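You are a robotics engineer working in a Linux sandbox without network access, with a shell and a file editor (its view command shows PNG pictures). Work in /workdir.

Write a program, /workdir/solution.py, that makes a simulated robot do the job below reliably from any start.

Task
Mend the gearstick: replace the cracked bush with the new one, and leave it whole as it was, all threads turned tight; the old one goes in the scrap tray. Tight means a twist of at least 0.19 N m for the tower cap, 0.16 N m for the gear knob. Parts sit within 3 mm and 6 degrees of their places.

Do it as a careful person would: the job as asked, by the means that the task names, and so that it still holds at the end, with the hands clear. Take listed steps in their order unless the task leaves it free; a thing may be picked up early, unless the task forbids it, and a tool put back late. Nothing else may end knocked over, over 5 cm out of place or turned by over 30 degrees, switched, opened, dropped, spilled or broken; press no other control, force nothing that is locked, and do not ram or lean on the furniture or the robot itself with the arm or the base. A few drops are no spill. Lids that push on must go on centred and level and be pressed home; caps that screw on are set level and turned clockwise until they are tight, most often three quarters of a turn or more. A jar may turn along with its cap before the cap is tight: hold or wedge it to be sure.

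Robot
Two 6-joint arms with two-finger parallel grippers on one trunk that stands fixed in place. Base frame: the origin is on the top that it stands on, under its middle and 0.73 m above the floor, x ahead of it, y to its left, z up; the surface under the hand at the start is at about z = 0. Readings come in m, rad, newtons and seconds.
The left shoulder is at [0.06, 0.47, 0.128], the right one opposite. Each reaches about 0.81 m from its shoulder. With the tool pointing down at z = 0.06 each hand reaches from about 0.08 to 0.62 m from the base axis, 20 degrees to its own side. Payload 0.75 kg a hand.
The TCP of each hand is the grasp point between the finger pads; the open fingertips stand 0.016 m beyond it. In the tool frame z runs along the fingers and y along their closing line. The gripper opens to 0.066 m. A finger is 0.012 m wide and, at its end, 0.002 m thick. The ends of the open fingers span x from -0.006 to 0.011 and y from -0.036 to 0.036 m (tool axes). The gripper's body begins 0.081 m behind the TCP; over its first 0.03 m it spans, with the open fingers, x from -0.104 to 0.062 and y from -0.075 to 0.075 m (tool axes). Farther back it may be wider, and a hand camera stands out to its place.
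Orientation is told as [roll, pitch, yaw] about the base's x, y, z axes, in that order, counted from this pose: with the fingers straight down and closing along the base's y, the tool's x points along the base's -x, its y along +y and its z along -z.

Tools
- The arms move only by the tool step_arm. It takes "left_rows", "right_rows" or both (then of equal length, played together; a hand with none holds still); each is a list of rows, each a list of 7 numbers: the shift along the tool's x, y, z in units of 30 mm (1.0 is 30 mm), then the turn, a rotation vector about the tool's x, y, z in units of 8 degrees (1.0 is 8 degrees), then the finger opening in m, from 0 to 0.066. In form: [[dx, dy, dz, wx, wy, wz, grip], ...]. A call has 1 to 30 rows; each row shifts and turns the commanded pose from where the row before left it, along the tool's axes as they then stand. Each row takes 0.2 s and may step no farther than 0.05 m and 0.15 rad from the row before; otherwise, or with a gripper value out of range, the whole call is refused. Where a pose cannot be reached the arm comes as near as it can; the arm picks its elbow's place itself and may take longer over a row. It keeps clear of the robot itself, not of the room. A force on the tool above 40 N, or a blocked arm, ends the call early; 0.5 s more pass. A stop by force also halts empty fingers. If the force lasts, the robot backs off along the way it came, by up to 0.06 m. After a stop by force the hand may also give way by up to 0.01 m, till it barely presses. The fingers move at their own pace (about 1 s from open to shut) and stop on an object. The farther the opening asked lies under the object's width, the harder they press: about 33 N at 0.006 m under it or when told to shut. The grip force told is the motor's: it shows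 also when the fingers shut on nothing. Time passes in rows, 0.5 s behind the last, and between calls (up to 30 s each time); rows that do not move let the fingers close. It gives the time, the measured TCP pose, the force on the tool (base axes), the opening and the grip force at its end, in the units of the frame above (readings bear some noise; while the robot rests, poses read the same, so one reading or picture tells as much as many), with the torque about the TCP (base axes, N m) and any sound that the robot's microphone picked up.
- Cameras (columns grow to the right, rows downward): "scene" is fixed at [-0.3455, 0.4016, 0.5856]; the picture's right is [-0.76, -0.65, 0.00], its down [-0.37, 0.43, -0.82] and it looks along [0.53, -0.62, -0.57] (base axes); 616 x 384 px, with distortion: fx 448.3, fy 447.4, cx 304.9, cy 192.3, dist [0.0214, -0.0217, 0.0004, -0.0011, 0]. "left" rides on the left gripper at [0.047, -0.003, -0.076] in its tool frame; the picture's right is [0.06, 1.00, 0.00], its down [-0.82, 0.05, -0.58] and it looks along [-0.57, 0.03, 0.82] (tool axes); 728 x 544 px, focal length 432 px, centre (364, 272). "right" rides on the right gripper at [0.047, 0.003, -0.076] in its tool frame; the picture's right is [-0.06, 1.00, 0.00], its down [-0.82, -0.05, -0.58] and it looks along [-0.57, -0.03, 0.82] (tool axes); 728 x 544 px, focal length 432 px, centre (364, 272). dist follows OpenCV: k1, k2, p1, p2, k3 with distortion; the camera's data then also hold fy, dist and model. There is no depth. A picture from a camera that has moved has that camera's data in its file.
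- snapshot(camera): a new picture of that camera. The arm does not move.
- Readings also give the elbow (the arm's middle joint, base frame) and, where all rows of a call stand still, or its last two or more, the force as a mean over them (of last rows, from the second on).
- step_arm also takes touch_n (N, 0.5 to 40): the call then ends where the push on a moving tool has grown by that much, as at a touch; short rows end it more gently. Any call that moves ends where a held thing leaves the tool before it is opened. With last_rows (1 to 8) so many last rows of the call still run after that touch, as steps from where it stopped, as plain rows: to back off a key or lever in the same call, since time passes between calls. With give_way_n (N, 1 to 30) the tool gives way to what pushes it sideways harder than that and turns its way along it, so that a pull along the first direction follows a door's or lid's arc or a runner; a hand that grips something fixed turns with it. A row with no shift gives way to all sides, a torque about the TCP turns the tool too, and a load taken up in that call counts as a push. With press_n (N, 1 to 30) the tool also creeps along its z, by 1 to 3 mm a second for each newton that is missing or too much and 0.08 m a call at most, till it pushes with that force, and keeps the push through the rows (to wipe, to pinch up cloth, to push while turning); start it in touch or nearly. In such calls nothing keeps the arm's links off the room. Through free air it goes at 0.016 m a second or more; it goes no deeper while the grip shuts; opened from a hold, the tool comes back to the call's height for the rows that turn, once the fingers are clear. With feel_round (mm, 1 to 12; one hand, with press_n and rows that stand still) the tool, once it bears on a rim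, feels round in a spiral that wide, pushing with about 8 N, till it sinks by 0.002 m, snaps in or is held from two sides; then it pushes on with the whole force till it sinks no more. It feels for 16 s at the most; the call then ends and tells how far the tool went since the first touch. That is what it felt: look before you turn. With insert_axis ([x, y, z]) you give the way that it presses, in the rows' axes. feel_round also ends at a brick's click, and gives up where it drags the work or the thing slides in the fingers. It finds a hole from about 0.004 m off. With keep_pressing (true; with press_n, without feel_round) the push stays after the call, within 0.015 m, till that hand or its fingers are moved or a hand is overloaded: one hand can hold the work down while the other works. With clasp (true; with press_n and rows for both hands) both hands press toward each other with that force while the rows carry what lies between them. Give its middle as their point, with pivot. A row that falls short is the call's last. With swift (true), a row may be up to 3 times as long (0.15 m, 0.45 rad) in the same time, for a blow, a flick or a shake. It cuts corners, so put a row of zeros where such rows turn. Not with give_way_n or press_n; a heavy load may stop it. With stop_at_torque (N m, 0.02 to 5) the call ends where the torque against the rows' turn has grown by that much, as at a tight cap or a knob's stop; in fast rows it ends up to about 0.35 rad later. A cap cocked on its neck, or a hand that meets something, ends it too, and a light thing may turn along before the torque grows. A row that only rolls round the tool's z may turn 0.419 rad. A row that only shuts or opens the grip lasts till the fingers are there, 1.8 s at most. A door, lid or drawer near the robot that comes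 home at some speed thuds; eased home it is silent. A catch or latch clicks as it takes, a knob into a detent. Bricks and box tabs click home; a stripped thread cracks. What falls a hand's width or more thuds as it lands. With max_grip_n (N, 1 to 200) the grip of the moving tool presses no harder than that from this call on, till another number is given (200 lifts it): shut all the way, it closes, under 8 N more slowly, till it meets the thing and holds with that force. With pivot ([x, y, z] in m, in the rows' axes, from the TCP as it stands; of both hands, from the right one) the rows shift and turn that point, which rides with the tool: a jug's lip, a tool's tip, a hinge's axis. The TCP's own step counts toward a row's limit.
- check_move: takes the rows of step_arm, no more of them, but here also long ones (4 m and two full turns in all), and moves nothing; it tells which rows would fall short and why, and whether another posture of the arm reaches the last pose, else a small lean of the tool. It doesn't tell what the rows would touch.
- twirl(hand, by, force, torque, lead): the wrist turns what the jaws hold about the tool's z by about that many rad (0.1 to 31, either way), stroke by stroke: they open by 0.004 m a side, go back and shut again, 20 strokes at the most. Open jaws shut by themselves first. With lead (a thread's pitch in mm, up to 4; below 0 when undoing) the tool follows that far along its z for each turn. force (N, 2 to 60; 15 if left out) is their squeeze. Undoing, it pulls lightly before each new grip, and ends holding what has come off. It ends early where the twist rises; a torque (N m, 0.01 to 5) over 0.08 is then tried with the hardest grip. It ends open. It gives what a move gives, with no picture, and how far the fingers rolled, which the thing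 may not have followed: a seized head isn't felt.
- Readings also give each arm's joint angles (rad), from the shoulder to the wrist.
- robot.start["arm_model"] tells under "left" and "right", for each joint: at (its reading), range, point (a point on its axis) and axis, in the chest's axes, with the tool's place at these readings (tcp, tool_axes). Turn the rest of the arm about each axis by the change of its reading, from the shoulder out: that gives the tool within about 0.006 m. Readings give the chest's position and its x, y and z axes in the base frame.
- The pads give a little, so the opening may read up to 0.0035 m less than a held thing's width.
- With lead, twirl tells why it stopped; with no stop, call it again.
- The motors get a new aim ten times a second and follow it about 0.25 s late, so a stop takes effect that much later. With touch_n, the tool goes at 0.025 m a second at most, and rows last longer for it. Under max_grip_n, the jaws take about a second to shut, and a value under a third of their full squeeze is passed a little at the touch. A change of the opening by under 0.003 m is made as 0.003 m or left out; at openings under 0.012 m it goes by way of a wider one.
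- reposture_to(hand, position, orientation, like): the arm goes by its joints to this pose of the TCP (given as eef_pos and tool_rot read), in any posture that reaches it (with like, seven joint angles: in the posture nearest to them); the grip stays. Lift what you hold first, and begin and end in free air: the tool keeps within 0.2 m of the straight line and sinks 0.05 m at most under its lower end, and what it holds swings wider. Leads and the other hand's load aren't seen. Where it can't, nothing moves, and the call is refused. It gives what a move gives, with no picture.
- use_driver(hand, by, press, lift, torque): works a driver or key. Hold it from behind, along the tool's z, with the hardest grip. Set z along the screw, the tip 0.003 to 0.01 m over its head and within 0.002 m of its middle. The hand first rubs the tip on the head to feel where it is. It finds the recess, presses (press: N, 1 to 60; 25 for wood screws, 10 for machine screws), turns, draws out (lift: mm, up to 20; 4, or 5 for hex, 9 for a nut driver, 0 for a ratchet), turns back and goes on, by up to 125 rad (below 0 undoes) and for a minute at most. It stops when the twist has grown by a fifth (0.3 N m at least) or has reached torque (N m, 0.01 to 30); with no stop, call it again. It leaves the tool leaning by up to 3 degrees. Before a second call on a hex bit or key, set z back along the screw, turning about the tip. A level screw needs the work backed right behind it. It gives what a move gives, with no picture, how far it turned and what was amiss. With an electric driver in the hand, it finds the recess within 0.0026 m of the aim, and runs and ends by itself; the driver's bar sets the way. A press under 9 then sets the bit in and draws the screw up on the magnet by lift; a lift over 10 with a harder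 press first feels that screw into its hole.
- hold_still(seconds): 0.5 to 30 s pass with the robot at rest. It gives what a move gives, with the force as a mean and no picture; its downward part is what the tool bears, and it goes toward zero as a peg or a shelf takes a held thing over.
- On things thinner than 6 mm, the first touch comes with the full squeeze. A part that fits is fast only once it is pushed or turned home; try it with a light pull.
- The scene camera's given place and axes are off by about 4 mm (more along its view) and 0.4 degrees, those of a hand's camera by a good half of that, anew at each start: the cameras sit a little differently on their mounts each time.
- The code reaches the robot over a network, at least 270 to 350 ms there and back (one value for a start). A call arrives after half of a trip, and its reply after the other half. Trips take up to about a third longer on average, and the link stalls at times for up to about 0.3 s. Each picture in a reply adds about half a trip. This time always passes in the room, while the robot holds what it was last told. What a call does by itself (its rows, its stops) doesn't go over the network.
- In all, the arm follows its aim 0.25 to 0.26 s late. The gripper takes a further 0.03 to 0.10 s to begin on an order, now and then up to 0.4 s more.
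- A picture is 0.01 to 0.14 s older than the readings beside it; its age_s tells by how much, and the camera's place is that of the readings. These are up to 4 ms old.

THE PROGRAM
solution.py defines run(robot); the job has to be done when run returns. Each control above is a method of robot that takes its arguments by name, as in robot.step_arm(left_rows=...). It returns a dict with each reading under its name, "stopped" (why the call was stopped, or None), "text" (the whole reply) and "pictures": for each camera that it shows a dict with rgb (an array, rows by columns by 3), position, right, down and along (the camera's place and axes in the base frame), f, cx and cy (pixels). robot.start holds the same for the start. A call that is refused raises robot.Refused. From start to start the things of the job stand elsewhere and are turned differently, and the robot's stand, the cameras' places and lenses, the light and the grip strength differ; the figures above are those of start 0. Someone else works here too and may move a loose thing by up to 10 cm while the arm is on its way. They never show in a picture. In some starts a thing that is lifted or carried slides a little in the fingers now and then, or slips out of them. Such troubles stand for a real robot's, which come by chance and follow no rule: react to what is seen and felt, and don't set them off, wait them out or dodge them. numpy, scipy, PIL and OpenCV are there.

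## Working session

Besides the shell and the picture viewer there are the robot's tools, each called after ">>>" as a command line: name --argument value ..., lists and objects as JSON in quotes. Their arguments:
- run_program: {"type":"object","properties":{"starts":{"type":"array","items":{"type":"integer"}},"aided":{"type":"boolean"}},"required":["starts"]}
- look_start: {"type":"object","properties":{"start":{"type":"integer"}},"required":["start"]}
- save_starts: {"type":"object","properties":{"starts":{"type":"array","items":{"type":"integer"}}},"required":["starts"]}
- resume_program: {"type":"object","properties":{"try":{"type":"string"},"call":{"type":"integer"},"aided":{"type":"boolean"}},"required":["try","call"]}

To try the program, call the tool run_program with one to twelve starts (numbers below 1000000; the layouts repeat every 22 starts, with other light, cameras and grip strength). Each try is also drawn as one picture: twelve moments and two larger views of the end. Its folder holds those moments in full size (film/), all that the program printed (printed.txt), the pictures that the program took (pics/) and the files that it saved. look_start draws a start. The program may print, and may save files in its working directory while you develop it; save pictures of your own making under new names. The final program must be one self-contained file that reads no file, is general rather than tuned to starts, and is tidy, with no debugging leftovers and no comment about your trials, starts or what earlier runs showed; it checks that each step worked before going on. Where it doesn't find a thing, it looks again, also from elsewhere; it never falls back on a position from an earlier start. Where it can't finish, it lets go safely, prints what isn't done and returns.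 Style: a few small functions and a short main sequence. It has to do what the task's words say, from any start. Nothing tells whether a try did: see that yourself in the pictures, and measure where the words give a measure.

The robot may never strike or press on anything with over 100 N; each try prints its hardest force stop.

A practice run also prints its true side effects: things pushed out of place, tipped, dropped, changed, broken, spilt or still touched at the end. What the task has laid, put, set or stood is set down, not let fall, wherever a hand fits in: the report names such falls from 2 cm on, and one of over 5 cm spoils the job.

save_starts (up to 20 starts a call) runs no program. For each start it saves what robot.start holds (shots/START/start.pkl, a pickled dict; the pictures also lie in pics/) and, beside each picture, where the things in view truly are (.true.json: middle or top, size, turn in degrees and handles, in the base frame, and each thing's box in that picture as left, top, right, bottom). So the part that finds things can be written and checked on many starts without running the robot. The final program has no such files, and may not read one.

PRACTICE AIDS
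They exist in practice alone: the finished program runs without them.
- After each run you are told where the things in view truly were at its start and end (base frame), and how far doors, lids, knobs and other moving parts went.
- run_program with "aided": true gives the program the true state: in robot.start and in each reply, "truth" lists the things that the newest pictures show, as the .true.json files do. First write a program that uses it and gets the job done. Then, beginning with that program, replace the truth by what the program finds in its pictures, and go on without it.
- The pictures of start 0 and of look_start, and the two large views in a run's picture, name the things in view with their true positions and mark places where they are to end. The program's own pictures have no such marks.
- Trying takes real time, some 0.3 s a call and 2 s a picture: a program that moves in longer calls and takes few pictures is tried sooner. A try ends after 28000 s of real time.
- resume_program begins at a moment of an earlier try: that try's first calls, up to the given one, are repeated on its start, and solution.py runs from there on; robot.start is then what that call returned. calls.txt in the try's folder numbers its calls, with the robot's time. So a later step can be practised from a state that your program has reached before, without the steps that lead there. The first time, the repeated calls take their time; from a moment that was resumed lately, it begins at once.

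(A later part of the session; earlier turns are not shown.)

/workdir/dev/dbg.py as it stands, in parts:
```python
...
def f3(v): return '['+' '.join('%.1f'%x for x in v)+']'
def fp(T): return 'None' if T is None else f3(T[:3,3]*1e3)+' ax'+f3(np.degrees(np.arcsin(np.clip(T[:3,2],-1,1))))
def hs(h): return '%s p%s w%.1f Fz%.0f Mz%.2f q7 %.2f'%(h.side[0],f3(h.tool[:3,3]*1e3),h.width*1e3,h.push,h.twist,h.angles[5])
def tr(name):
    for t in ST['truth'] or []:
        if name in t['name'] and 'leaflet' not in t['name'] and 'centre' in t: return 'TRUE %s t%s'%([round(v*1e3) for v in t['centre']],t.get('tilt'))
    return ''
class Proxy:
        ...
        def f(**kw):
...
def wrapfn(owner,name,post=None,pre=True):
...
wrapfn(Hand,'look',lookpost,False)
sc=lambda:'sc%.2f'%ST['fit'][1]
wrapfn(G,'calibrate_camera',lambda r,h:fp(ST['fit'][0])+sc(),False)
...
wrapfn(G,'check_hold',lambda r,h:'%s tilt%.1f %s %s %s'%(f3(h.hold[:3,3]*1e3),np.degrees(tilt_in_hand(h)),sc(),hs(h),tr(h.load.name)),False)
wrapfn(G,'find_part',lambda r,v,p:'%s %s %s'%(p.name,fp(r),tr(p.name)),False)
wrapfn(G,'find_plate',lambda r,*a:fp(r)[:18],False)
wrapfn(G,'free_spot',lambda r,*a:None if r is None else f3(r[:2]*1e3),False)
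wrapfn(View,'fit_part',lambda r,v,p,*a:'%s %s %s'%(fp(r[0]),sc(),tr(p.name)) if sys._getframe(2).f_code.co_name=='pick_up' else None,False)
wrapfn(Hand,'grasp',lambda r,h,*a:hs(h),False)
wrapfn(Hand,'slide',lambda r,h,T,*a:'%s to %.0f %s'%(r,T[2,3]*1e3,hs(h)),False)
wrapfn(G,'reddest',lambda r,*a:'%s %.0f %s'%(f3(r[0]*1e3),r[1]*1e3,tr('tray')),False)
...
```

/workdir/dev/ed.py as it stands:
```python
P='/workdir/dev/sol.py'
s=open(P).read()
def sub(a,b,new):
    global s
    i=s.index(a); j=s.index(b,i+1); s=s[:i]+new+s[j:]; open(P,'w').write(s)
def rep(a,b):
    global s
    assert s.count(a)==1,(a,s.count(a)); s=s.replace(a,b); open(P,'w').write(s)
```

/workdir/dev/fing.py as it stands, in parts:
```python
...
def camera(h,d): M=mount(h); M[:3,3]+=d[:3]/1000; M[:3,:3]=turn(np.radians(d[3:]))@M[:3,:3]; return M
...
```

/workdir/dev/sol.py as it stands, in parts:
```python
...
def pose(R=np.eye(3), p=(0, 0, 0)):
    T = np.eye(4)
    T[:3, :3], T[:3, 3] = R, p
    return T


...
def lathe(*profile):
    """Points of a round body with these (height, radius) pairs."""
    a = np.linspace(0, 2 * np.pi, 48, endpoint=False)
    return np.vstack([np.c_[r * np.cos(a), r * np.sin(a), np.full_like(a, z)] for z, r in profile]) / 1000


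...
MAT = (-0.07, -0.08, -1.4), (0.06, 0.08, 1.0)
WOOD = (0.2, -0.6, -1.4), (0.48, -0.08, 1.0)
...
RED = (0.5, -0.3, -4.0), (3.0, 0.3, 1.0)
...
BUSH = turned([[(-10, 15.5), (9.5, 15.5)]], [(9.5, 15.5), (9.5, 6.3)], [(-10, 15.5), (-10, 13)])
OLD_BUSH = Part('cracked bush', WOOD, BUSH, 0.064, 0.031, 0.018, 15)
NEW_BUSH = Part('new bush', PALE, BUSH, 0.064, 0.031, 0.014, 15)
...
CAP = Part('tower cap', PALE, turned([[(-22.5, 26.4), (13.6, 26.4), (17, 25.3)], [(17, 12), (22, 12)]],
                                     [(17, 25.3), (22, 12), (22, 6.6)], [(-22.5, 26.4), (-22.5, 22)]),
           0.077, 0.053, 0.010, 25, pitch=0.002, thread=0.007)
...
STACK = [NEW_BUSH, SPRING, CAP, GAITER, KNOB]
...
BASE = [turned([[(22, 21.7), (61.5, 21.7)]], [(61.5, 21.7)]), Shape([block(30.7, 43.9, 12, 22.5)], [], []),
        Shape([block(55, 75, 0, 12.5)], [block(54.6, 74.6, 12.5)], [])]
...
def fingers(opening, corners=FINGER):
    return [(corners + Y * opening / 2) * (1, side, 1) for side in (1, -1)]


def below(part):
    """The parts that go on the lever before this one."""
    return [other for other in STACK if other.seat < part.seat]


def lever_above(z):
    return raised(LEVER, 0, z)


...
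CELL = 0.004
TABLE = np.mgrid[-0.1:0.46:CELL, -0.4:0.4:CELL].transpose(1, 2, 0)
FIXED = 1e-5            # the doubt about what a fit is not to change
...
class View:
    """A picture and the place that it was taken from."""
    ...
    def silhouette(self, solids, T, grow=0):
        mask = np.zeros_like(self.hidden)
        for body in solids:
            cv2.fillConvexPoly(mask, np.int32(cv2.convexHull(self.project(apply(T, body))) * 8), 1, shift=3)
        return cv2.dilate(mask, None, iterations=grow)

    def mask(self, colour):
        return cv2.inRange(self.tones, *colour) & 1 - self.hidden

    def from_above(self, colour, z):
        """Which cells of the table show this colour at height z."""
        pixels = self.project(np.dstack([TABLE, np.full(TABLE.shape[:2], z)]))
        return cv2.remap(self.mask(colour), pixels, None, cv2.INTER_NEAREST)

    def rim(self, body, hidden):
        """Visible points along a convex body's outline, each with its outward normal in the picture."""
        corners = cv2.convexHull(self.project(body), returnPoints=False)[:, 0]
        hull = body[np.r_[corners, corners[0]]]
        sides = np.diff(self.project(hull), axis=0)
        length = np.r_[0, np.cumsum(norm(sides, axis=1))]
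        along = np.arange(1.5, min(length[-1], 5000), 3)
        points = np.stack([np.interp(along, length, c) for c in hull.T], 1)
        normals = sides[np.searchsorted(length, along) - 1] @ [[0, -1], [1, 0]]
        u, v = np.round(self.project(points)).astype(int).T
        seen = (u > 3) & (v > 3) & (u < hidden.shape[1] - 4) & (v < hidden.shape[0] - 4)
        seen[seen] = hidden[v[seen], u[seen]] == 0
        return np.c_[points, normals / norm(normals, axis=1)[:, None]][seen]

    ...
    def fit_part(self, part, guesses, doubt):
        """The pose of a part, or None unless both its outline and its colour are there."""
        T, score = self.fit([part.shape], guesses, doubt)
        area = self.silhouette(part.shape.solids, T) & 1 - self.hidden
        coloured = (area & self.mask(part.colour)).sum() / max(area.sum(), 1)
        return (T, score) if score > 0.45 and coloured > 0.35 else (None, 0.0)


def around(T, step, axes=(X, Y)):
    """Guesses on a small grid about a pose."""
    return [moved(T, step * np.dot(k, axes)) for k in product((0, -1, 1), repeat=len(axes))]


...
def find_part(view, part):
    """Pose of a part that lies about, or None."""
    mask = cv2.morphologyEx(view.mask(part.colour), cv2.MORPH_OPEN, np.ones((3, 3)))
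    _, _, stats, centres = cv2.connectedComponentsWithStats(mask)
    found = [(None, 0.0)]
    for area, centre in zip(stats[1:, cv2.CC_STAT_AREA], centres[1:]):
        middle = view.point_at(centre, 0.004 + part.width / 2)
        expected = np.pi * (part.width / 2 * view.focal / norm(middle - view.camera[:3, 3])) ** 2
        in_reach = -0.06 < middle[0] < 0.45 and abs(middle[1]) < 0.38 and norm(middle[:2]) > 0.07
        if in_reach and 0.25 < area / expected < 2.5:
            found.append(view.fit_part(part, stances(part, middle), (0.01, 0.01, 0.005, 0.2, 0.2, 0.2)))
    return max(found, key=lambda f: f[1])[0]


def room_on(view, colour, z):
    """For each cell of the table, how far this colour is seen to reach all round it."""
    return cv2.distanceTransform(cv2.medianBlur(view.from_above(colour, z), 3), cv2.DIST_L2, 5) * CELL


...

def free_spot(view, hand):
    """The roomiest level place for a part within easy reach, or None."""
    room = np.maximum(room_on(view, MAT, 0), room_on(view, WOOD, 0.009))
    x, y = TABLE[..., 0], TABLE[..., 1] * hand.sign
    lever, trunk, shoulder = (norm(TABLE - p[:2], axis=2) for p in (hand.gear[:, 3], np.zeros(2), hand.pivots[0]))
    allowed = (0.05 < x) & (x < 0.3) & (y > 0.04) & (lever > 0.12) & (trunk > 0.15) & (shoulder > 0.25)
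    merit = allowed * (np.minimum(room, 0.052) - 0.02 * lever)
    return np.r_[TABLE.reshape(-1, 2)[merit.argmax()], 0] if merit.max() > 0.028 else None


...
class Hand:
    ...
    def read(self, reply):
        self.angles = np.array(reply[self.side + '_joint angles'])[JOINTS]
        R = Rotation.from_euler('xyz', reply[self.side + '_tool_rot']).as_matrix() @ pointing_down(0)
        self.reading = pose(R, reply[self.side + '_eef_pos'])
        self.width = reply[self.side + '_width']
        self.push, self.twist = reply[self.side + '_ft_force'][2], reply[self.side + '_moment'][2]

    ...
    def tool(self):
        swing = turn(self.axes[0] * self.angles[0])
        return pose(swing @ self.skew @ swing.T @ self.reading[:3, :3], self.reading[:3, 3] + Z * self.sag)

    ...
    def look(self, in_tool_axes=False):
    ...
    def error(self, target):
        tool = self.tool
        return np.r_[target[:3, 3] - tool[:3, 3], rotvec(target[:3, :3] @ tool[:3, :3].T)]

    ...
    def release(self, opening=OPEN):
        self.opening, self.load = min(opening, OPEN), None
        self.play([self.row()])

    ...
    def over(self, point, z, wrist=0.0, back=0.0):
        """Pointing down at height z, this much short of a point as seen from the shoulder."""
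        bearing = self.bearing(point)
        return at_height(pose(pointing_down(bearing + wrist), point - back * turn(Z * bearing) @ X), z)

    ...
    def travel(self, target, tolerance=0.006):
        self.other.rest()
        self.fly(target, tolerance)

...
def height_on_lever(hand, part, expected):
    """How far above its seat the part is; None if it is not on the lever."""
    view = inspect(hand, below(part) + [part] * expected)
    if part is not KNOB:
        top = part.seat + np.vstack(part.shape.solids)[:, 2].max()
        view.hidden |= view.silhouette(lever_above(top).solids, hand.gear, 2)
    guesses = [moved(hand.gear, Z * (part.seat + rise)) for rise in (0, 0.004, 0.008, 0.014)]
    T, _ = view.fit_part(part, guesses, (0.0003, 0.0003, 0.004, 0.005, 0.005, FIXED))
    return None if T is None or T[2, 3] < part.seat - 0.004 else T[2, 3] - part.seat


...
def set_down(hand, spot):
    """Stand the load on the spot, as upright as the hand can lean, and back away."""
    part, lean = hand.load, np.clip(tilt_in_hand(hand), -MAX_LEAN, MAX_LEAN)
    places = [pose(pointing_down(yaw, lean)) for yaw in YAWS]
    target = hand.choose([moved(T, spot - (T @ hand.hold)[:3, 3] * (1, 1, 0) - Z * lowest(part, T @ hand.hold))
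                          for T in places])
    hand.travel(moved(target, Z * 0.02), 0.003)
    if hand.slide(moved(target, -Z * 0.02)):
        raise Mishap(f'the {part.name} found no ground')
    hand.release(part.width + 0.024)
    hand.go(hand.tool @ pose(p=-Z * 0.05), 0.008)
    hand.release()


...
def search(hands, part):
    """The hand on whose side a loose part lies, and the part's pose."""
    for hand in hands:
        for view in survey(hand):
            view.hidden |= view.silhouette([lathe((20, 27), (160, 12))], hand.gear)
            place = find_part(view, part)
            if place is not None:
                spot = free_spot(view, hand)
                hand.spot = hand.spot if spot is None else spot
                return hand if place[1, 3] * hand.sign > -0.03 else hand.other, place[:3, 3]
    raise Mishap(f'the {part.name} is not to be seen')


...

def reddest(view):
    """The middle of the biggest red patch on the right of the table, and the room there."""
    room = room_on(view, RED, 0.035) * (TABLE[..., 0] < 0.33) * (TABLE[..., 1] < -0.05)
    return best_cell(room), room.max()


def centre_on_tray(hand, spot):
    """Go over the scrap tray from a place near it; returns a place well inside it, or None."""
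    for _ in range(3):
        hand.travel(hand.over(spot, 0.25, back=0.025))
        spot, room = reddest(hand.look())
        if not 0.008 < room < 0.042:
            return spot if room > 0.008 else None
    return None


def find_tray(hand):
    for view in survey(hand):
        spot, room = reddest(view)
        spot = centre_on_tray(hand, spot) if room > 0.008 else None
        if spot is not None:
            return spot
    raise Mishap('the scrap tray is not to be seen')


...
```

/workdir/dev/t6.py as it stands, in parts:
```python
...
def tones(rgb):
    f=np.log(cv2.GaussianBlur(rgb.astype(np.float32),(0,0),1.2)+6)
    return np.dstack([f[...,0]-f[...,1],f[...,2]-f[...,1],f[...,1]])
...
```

View /workdir/pics/m.png

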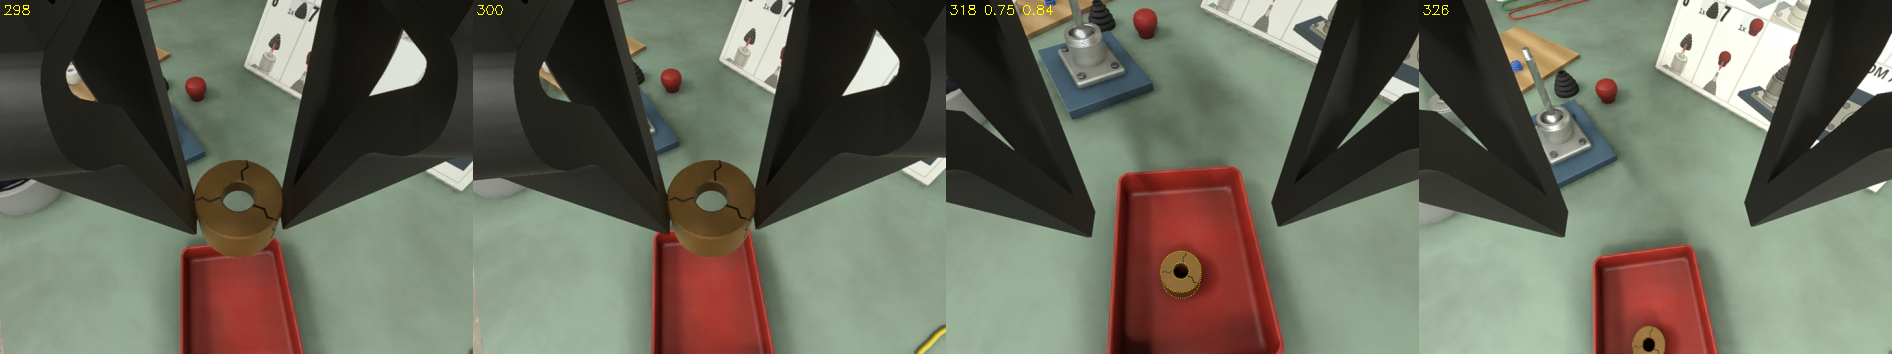

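```bash
cd /workdir/dev; python3 - <<'E'
from ed import *
sub("        area = self.silhouette(part.shape.solids, T) & 1","def around(",'''        area = self.silhouette(part.shape.solids, T)
        coloured = (area & self.mask(part.colour)).sum() / max(area.sum(), 1)
        return (T, score) if score > 0.45 and coloured > 0.35 else (None, 0.0)


''')
sub("        expected = np.pi","            found.append(view.fit_part",'''        radius = part.width / 2 * view.focal / norm(middle - view.camera[:3, 3])
        in_view = (abs(centre - view.centre) < view.centre - radius).all()
        on_table = -0.06 < middle[0] < 0.42 and abs(middle[1]) < 0.4 and norm(middle[:2]) > 0.07
        if in_view and on_table and 0.25 < area / (np.pi * radius ** 2) < 2.5:
''')
sub("def room_on(","def free_spot",'''def room_in(cells):
    """For each of these cells of the table, how far they reach all round it."""
    return cv2.distanceTransform(cv2.medianBlur(cells, 3), cv2.DIST_L2, 5) * CELL


def reddest(view):
    """The middle of the biggest red patch on the right of the table, and the room there."""
    red = cv2.morphologyEx(view.from_above(RED, 0.035), cv2.MORPH_CLOSE, np.ones((11, 11)))
    room = room_in(red) * (TABLE[..., 0] < 0.33) * (TABLE[..., 1] < -0.05)
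    return np.r_[TABLE[room > room.max() - 0.003].mean(0), 0], room.max()


''')
rep("np.maximum(room_on(view, MAT, 0), room_on(view, WOOD, 0.009))","np.maximum(room_in(view.from_above(MAT, 0)), room_in(view.from_above(WOOD, 0.009)))")
i=s.rindex("def reddest(") if False else None
import ed
a=ed.s.rindex("def reddest("); b=ed.s.index("def find_tray(")
ed.s=ed.s[:a]+'''def centre_on_tray(hand, spot):
    """Go over the scrap tray from a place near it; returns a place well inside it, or None."""
    for _ in range(4):
        hand.travel(hand.over(spot, 0.26, back=0.012))
        before, (spot, room) = spot, reddest(hand.look())
        if room < 0.008:
            break
        if room > 0.035 and norm(spot - before) < 0.012:
            return spot
    return None


'''+ed.s[b:]
rep("np.mgrid[-0.1:0.46:CELL, -0.4:0.4:CELL]","np.mgrid[-0.1:0.46:CELL, -0.48:0.48:CELL]")
rep("    hand.release(part.width + 0.024)\n","    hand.release(part.width + 0.018)\n")
d=open('dbg.py').read()
d=d.replace("sc=lambda:'sc%.2f'%ST['fit'][1]","""sc=lambda:'sc%.2f'%ST['fit'][1]+ST.pop('col','')
def colpost(r,v,p,*a):
    A=v.silhouette(p.shape.solids,ST['fit'][0]); ST['col']=' c%.2f'%((A&v.mask(p.colour)).sum()/max(A.sum(),1))
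    if r[0] is not None and sys._getframe(2).f_code.co_name=='find_part': ST.setdefault('cand',[]).append(f3(r[0][:2,3]*1e3)+sc())
wrapfn(View,'fit_part',colpost,False)""")
d=d.replace("lambda r,v,p:'%s %s %s'%(p.name,fp(r),tr(p.name))","lambda r,v,p:'%s %s %s %s'%(p.name,fp(r),tr(p.name),ST.pop('cand',''))")
d=d.replace("if sys._getframe(2).f_code.co_name=='pick_up' else None","if sys._getframe(2).f_code.co_name=='pick_up' else None")
d=d.replace("sys._getframe(2).f_code.co_name=='find_part'","sys._getframe(3).f_code.co_name=='find_part'")
open('dbg.py','w').write(d)
E
./mk
```

```text
(no output)
```

>>> run_program --starts '[0]' --aided true

```text
start 0: the program ran to its end; ended at 715 s after 455 calls; force stops 0; side effects: none; picture: runs/030_start0/film.png
truly, at the start (base frame, m): gearstick middle [0.18, -0.015, 0.031], turned -90.0 degrees; gear lever rod middle [0.18, -0.015, 0.093], turned -90.0 degrees; new bush middle [0.116, 0.21, 0.019], turned -60.0 degrees; lever gaiter middle [0.18, -0.015, 0.113], turned -90.0 degrees; tower cap middle [0.18, -0.015, 0.077], turned -90.0 degrees; gear knob middle [0.18, -0.015, 0.169], turned -90.0 degrees; yellow test lead middle [0.353, -0.48, 0.003]; blue test lead middle [0.353, -0.54, 0.003]; yellow plug middle [0.509, -0.46, 0.007], turned 90.0 degrees; yellow plug middle [0.509, -0.5, 0.007], turned 90.0 degrees; blue plug middle [0.509, -0.52, 0.007], turned 90.0 degrees; blue plug middle [0.509, -0.56, 0.007], turned 90.0 degrees; gearstick leaflet middle [0.549, -0.11, 0.133], turned -78.0 degrees; spare parts board middle [0.176, 0.254, 0.005], turned -69.0 degrees; scrap tray middle [0.156, -0.307, 0.018], turned -116.0 degrees
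truly, at the end (base frame, m): gearstick middle [0.18, -0.015, 0.031], turned -90.0 degrees; gear lever rod middle [0.18, -0.015, 0.093], turned -90.0 degrees; new bush middle [0.115, 0.209, 0.019], turned -60.0 degrees; lever spring middle [0.182, 0.211, 0.017], turned -71.0 degrees; lever gaiter middle [0.236, 0.111, 0.019], turned -72.0 degrees; tower cap middle [0.056, 0.144, 0.023], turned 5.0 degrees; gear knob middle [0.292, 0.041, 0.019], turned -120.0 degrees; cracked bush middle [0.169, -0.285, 0.014], turned -105.0 degrees; scrap tray top [0.161, -0.311, 0.004], turned 65.0 degrees; scrap tray middle [0.161, -0.311, 0.018], turned -115.0 degrees; spare parts board middle [0.176, 0.253, 0.005], turned -69.0 degrees; yellow test lead middle [0.353, -0.48, 0.003]; blue test lead middle [0.353, -0.54, 0.003]; yellow plug middle [0.509, -0.46, 0.007], turned 90.0 degrees; yellow plug middle [0.509, -0.5, 0.007], turned 90.0 degrees; blue plug middle [0.509, -0.52, 0.007], turned 90.0 degrees
Trouble (put on the new bush): the new bush is not in the fingers
Trouble (put on the new bush): the new bush is not in the fingers
Trouble (put on the new bush): the new bush is not in the fingers
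Trouble (put on the new bush): the new bush is not in the fingers
Trouble (put on the new bush): the new bush is not in the fingers
Not done: put on the new bush, put on the spring, put on the tower cap, put on the gaiter, put on the gear knob
```

```bash
cd /workdir; dev/L | cut -c1-200 > /tmp/l.txt; grep -E "MISHAP" /tmp/l.txt | head -12; sed -n '/scrap cracked/,$p' /tmp/l.txt | head -110
```

```text
 341 539 MISHAP the new bush is not in the fingers
 365 575 MISHAP the new bush is not in the fingers
 391 614 MISHAP the new bush is not in the fingers
 421 659 MISHAP the new bush is not in the fingers
 449 702 MISHAP the new bush is not in the fingers
 261 426 scrap cracked bush
 267 436 free_spot [292.0 -48.0]
 268 436 reddest [179.6 -257.8 0.0] 22 TRUE [156,-307,18] t0
 270 439 reddest [177.7 -270.7 0.0] 34 TRUE [156,-307,18] t0
 272 441 reddest [169.8 -273.1 0.0] 39 TRUE [156,-307,18] t0
 272 441 lift_off cracked bush right
 275 445 locate sc0.82 g[176.8 -13.1] yaw179.4 skew[-1.7 2.0 4.1] sag-3.5 TRUE [180,-15,31] t0
 275 445 height_on_lever cracked bush -1.1 sc0.74 c0.67 TRUE [180,-15,64] t0
 282 456 grasp r p[176.2 -13.2 81.8] w29.9 Fz6 Mz0.05 q7 0.04
 292 469 slide True to 220 r p[175.6 -13.4 219.0] w29.9 Fz-5 Mz0.06 q7 0.05
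 293 469 check_hold [-1.9 -0.1 18.8] tilt-0.5 sc0.93 c0.87 r p[175.6 -13.4 219.0] w29.9 Fz-5 Mz0.06 q7 0.05 TRUE [179,-15,202] t2
 296 474 reddest [164.0 -276.0 0.0] 41 TRUE [156,-307,18] t0
 296 474 set_down right
 310 493 slide False to 9 r p[159.3 -279.7 17.0] w30.4 Fz1 Mz0.10 q7 0.05
 315 499 find_part cracked bush [164.4 -281.8 10.1] ax[-0.4 0.0 89.6] TRUE [169,-285,14] t0 ['[164.4 -281.8]sc0.78 c0.72']
 315 499 put_on new bush
 320 508 locate sc0.81 g[180.5 -16.9] yaw-0.1 skew[-1.2 0.4 0.9] sag-2.0 TRUE [180,-15,31] t0
 320 508 height_on_lever new bush 4.0 sc0.58 c0.50 TRUE [115,209,19] t0
 324 512 locate sc0.78 g[180.5 -17.1] yaw-0.1 skew[-1.2 0.4 0.9] sag-2.1 TRUE [180,-15,31] t0
 324 512 height_on_lever new bush 3.9 sc0.58 c0.46 TRUE [115,209,19] t0
 324 512 take_off new bush
 327 517 free_spot [240.0 228.0]
 327 517 lift_off new bush left
 330 521 locate sc0.78 g[180.2 -15.8] yaw-0.1 skew[-1.2 0.4 0.9] sag-2.1 TRUE [180,-15,31] t0
 330 521 height_on_lever new bush 4.3 sc0.55 c0.47 TRUE [115,209,19] t0
 341 539 MISHAP the new bush is not in the fingers
 341 539 let_go left
 345 546 put_on new bush
 348 549 locate sc0.82 g[180.5 -16.9] yaw-0.1 skew[-1.2 0.4 0.9] sag-1.4 TRUE [180,-15,31] t0
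 348 549 height_on_lever new bush 4.2 sc0.57 c0.49 TRUE [115,209,19] t0
 352 553 locate sc0.78 g[180.6 -17.2] yaw-0.2 skew[-1.2 0.4 0.9] sag-1.8 TRUE [180,-15,31] t0
 352 553 height_on_lever new bush 4.4 sc0.54 c0.49 TRUE [115,209,19] t0
 352 553 take_off new bush
 355 558 free_spot [240.0 228.0]
 355 558 lift_off new bush left
 358 562 locate sc0.78 g[180.4 -16.7] yaw-0.1 skew[-1.2 0.4 0.9] sag-1.8 TRUE [180,-15,31] t0
 358 562 height_on_lever new bush 4.4 sc0.59 c0.47 TRUE [115,209,19] t0
 365 575 MISHAP the new bush is not in the fingers
 365 575 let_go left
 369 582 put_on new bush
 372 585 locate sc0.81 g[180.5 -17.0] yaw-0.2 skew[-1.2 0.4 0.9] sag-1.7 TRUE [180,-15,31] t0
 372 585 height_on_lever new bush 3.7 sc0.55 c0.47 TRUE [115,209,19] t0
 376 589 locate sc0.77 g[180.3 -16.8] yaw-0.2 skew[-1.2 0.4 0.9] sag-1.7 TRUE [180,-15,31] t0
 376 589 height_on_lever new bush 4.6 sc0.56 c0.49 TRUE [115,209,19] t0
 376 589 take_off new bush
 379 594 free_spot [232.0 248.0]
 379 594 lift_off new bush left
 382 598 locate sc0.80 g[180.4 -16.4] yaw-0.2 skew[-1.2 0.4 0.9] sag-1.7 TRUE [180,-15,31] t0
 382 598 height_on_lever new bush 4.4 sc0.58 c0.50 TRUE [115,209,19] t0
 391 614 MISHAP the new bush is not in the fingers
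 391 614 let_go left
 395 622 put_on new bush
 398 625 locate sc0.81 g[180.8 -17.2] yaw-0.1 skew[-1.2 0.4 0.9] sag-2.0 TRUE [180,-15,31] t0
 398 625 height_on_lever new bush 3.6 sc0.57 c0.52 TRUE [115,209,19] t0
 402 629 locate sc0.78 g[180.6 -17.1] yaw-0.1 skew[-1.2 0.4 0.9] sag-1.9 TRUE [180,-15,31] t0
 402 629 height_on_lever new bush 3.6 sc0.58 c0.49 TRUE [115,209,19] t0
 402 629 take_off new bush
 405 634 free_spot [240.0 228.0]
 405 634 lift_off new bush left
 408 638 locate sc0.79 g[180.8 -16.8] yaw-0.2 skew[-1.2 0.4 0.9] sag-1.9 TRUE [180,-15,31] t0
 408 638 height_on_lever new bush 4.4 sc0.56 c0.50 TRUE [115,209,19] t0
 421 659 MISHAP the new bush is not in the fingers
 421 659 let_go left
 425 667 put_on new bush
 428 670 locate sc0.81 g[180.4 -17.2] yaw-0.1 skew[-1.2 0.4 0.9] sag-1.8 TRUE [180,-15,31] t0
 428 670 height_on_lever new bush 3.5 sc0.59 c0.49 TRUE [115,209,19] t0
 432 675 locate sc0.78 g[180.4 -16.9] yaw-0.1 skew[-1.2 0.4 0.9] sag-1.6 TRUE [180,-15,31] t0
 432 675 height_on_lever new bush 4.8 sc0.54 c0.49 TRUE [115,209,19] t0
 432 675 take_off new bush
 435 680 free_spot [232.0 248.0]
 435 680 lift_off new bush left
 438 684 locate sc0.78 g[180.5 -16.9] yaw-0.2 skew[-1.2 0.4 0.9] sag-2.0 TRUE [180,-15,31] t0
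 438 684 height_on_lever new bush 4.5 sc0.60 c0.49 TRUE [115,209,19] t0
 449 702 MISHAP the new bush is not in the fingers
 449 702 let_go left
 455 715 end cpu 19
455 714.6 s step_arm
```

```bash
cd /workdir; dev/V 030 275 320 324 228 165 -z 170 -c 5 -s 1; cp pics/m.png pics/a.png; dev/V 030 275 320 324 228 165 -z 170 -c 5 -s 1 -N; python3 -c "
import cv2,numpy as np
cv2.imwrite('pics/m.png',np.vstack([cv2.imread('pics/a.png'),cv2.imread('pics/m.png')]))"
```

```text
(no output)
```

View /workdir/pics/m.png

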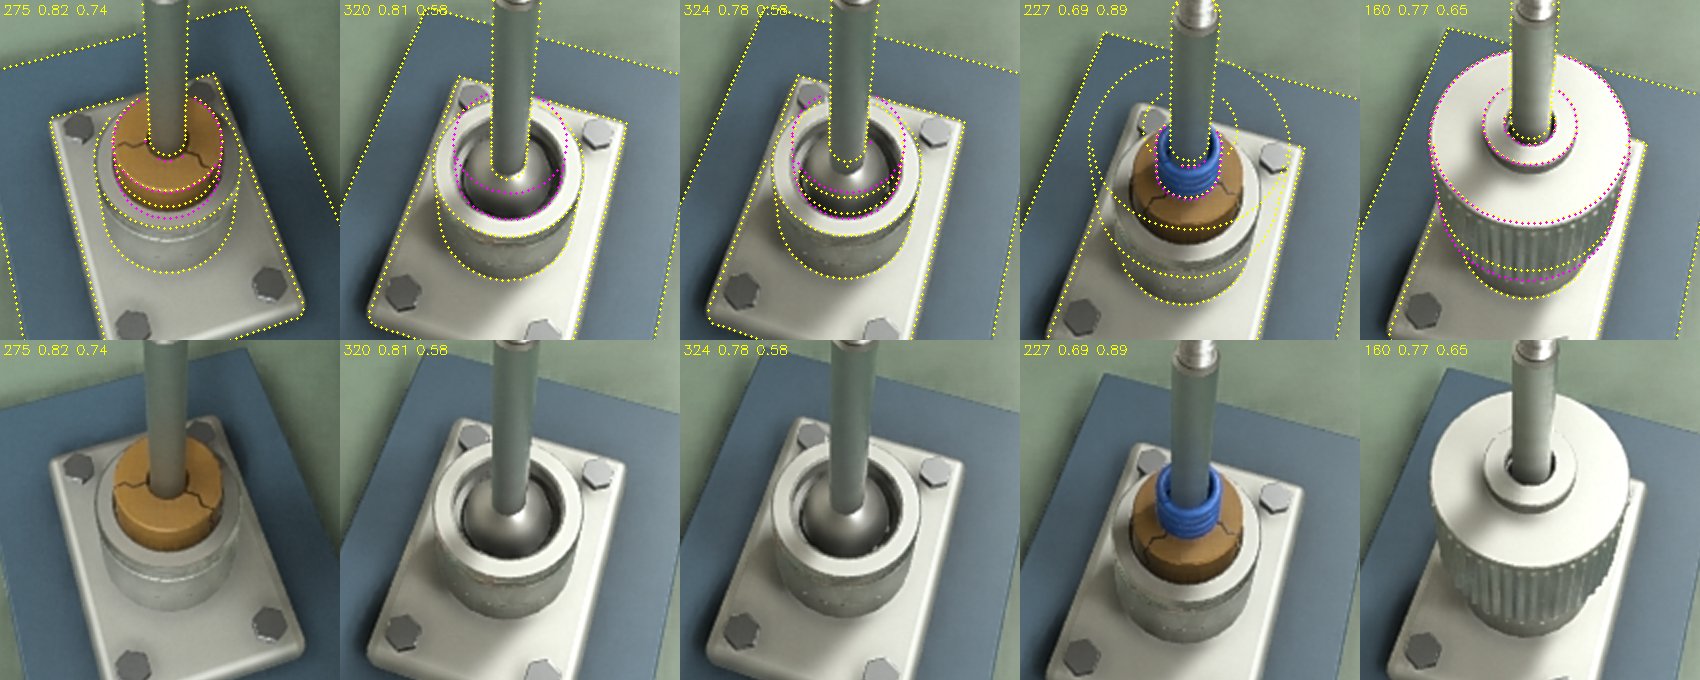

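```bash
cd /workdir; cat > dev/rv.py <<'E'
import sys,pickle,glob,json; sys.path.insert(0,'/workdir/dev')
from sol import *
np.set_printoptions(precision=2,suppress=True,linewidth=200)
def load(run):
    d=sorted(glob.glob('/workdir/runs/%s*'%run))[-1]; S,F=pickle.load(open(d+'/fits.pkl','rb'))
    pics=[p for p in sorted(glob.glob(d+'/pics/*.png'),key=lambda f:int(f.split('/')[-1].split('_')[0])) if not p.split('/')[-1].startswith('000')]
    for s,p in zip(S,pics): s['file']=p; s['fits']=[f for f in F if f['n']==s['n']]
    return S
PARTS={p.name:p for p in STACK+[OLD_BUSH]}
def view(s,tool_axes=False):
    pic=dict(rgb=cv2.imread(s['file'])[...,::-1].copy(),f=s['f'][0],cx=s['f'][1],cy=s['f'][2]); T=pose() if tool_axes else s['tool']
    v=View(pic,T@s['mount'],s['mat']); v.hidden=v.silhouette(fingers(s['width']),T,3)
    if s['load'] and not tool_axes: v.hidden|=v.silhouette(PARTS[s['load']].shape.solids,T@s['hold'],6)
    return v
def at(S,n): return min(S,key=lambda s:abs(s['n']-n))
def true(s,name):
    for t in s['truth'] or []:
        if name in t['name'] and 'centre' in t and 'leaflet' not in t['name']: return t
E
cat > dev/t12.py <<'E'
from rv import *
S=load('030')
def stat(v,m):
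    t=v.tones[m>0]; return np.percentile(t,[10,50,90],axis=0).T.round(2).tolist(),len(t)
s=at(S,320); v=view(s); f=s['fits'][-1]; v.camera=f['camera']; v.hidden|=v.silhouette(lever_above(0.0735).solids,s['gear'],2)
print('empty',stat(v,v.silhouette([lathe((9.5,14))],f['T'])&1-v.hidden))
for n in (29,327,355):
    s=at(S,n); v=view(s); T=find_part(v,NEW_BUSH)
    if T is not None: print('bush',T[:3,3],stat(v,v.silhouette([lathe((9.5,14))],T)&1-v.silhouette([lathe((9.5,8))],T)),stat(v,v.silhouette(BUSH.solids,T)))
    T=find_part(v,CAP)
    if T is not None: print('cap',T[:3,3],stat(v,v.silhouette([lathe((17,24))],T)&1-v.silhouette([lathe((22,9))],T)))
E
cd dev; python3 t12.py
```

```text
empty ([[0.1, 0.11, 0.13], [0.03, 0.08, 0.1], [-0.76, -0.22, 0.31]], 1124)
bush [0.12 0.21 0.02] ([[0.11, 0.11, 0.12], [0.13, 0.15, 0.15], [0.42, 0.43, 0.44]], 710) ([[0.11, 0.11, 0.17], [0.02, 0.14, 0.15], [-0.21, 0.43, 0.44]], 1332)
cap [ 0.18 -0.04  0.03] ([[0.03, 0.1, 0.13], [0.04, 0.09, 0.12], [-1.28, -0.43, 0.27]], 671)
bush [0.12 0.21 0.02] ([[0.11, 0.11, 0.12], [0.13, 0.15, 0.15], [0.41, 0.43, 0.44]], 726) ([[0.11, 0.11, 0.17], [0.01, 0.14, 0.15], [-0.2, 0.43, 0.44]], 1335)
cap [0.06 0.14 0.03] ([[0.11, 0.11, 0.11], [0.09, 0.15, 0.15], [0.28, 0.43, 0.44]], 2424)
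bush [ 0.13 -0.28  0.02] ([[1.0, 1.05, 1.07], [-0.06, -0.04, -0.03], [-1.31, -1.18, -1.11]], 95) ([[0.1, 0.61, 1.06], [-0.05, 0.01, 0.02], [-1.25, -0.46, -0.07]], 505)
cap [0.06 0.14 0.03] ([[0.11, 0.11, 0.11], [0.09, 0.14, 0.15], [0.24, 0.43, 0.44]], 2403)
```

```bash
cd /workdir/dev; python3 - <<'E'
from ed import *
rep("    return [other for other in STACK if other.seat < part.seat]","    return STACK[:STACK.index(part)] if part in STACK else []")
rep("    return None if T is None or T[2, 3] < part.seat - 0.004 else T[2, 3] - part.seat\n",
"""    if T is None or T[2, 3] < part.seat - 0.004 or part is NEW_BUSH and not view.is_plain(part.shape.tops[0], T):
        return None
    return T[2, 3] - part.seat
""")
rep("    def rim(self",'''    def is_plain(self, face, T):
        """Whether what is seen of a flat face is evenly bright."""
        seen = cv2.erode(self.silhouette([face], T), None, iterations=2) > self.hidden
        return seen.any() and np.ptp(np.percentile(self.tones[seen, 2], (15, 85))) < 0.4

    def rim(self''')
rep("[lathe((20, 27), (160, 12))], hand.gear)","[lathe((20, 27), (100, 27), (160, 6)), *BASE[1].solids], hand.gear)")
d=open('dbg.py').read()
d=d.replace("wrapfn(Hand,'slide',lambda r,h,T,*a:'%s to %.0f %s'%(r,T[2,3]*1e3,hs(h)),False)",
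"""STEPS=[]
def nudgepost(r,h,T):
    if sys._getframe(2).f_code.co_name=='slide': STEPS.append('%.1f/%.0f'%(h.tool[2,3]*1e3,h.push)+('(%.0f,%.0f)'%tuple(h.error(T)[:2]*1e3) if norm(h.error(T)[:2])>0.002 else ''))
wrapfn(Hand,'nudge',nudgepost,False)
def slidepost(r,h,T,*a):
    m='%s to %.0f %s | %s'%(r,T[2,3]*1e3,hs(h),' '.join(STEPS)); STEPS.clear(); return m
wrapfn(Hand,'slide',slidepost,False)
def plainpost(r,v,face,T):
    seen=cv2.erode(v.silhouette([face],T),None,iterations=2)>v.hidden
    return '%.2f'%np.ptp(np.percentile(v.tones[seen,2],(15,85)))
wrapfn(View,'is_plain',plainpost,False)""")
open('dbg.py','w').write(d)
E
./mk
```

```text
(no output)
```

>>> run_program --starts '[0]' --aided true

```text
start 0: the program ran to its end; ended at 1221 s after 830 calls; force stops 0; side effects: none; picture: runs/031_start0/film.png
truly, at the start (base frame, m): gearstick middle [0.18, -0.015, 0.031], turned -90.0 degrees; gear lever rod middle [0.18, -0.015, 0.093], turned -90.0 degrees; new bush middle [0.116, 0.21, 0.019], turned -60.0 degrees; lever gaiter middle [0.18, -0.015, 0.113], turned -90.0 degrees; tower cap middle [0.18, -0.015, 0.077], turned -90.0 degrees; gear knob middle [0.18, -0.015, 0.169], turned -90.0 degrees; yellow test lead middle [0.353, -0.48, 0.003]; blue test lead middle [0.353, -0.54, 0.003]; yellow plug middle [0.509, -0.46, 0.007], turned 90.0 degrees; yellow plug middle [0.509, -0.5, 0.007], turned 90.0 degrees; blue plug middle [0.509, -0.52, 0.007], turned 90.0 degrees; blue plug middle [0.509, -0.56, 0.007], turned 90.0 degrees; gearstick leaflet middle [0.549, -0.11, 0.133], turned -78.0 degrees; spare parts board middle [0.176, 0.254, 0.005], turned -69.0 degrees; scrap tray middle [0.156, -0.307, 0.018],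 turned -116.0 degrees
truly, at the end (base frame, m): gearstick middle [0.18, -0.015, 0.031], turned -90.0 degrees; gear lever rod middle [0.18, -0.015, 0.093], turned -89.0 degrees; lever gaiter middle [0.058, 0.141, 0.019], turned -54.0 degrees; tower cap middle [0.18, -0.015, 0.077], turned 138.0 degrees; gear knob middle [0.292, 0.042, 0.019], turned -118.0 degrees; cracked bush middle [0.176, -0.288, 0.014], turned -106.0 degrees; spare parts board middle [0.176, 0.254, 0.005], turned -69.0 degrees; scrap tray middle [0.163, -0.314, 0.018], turned -117.0 degrees; yellow test lead middle [0.353, -0.48, 0.003]; blue test lead middle [0.353, -0.54, 0.003]; yellow plug middle [0.509, -0.46, 0.007], turned 90.0 degrees; yellow plug middle [0.509, -0.5, 0.007], turned 90.0 degrees; blue plug middle [0.509, -0.52, 0.007], turned 90.0 degrees; gearstick leaflet middle [0.549, -0.11, 0.133], turned -78.0 degrees; blue plug middle [0.509, -0.56, 0.007], turned 90.0 degrees
Trouble (scrap the cracked bush): the cracked bush is not in the tray
Trouble (put on the new bush): the new bush is no longer where it was seen
Trouble (put on the gaiter): the gaiter cannot be made out in the fingers
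Trouble (put on the gaiter): the gaiter is no longer where it was seen
Trouble (put on the gaiter): the gaiter cannot be made out in the fingers
Trouble (put on the gaiter): the gaiter cannot be made out in the fingers
Trouble (put on the gaiter): the gaiter cannot be made out in the fingers
Not done: put on the gaiter, put on the gear knob
```

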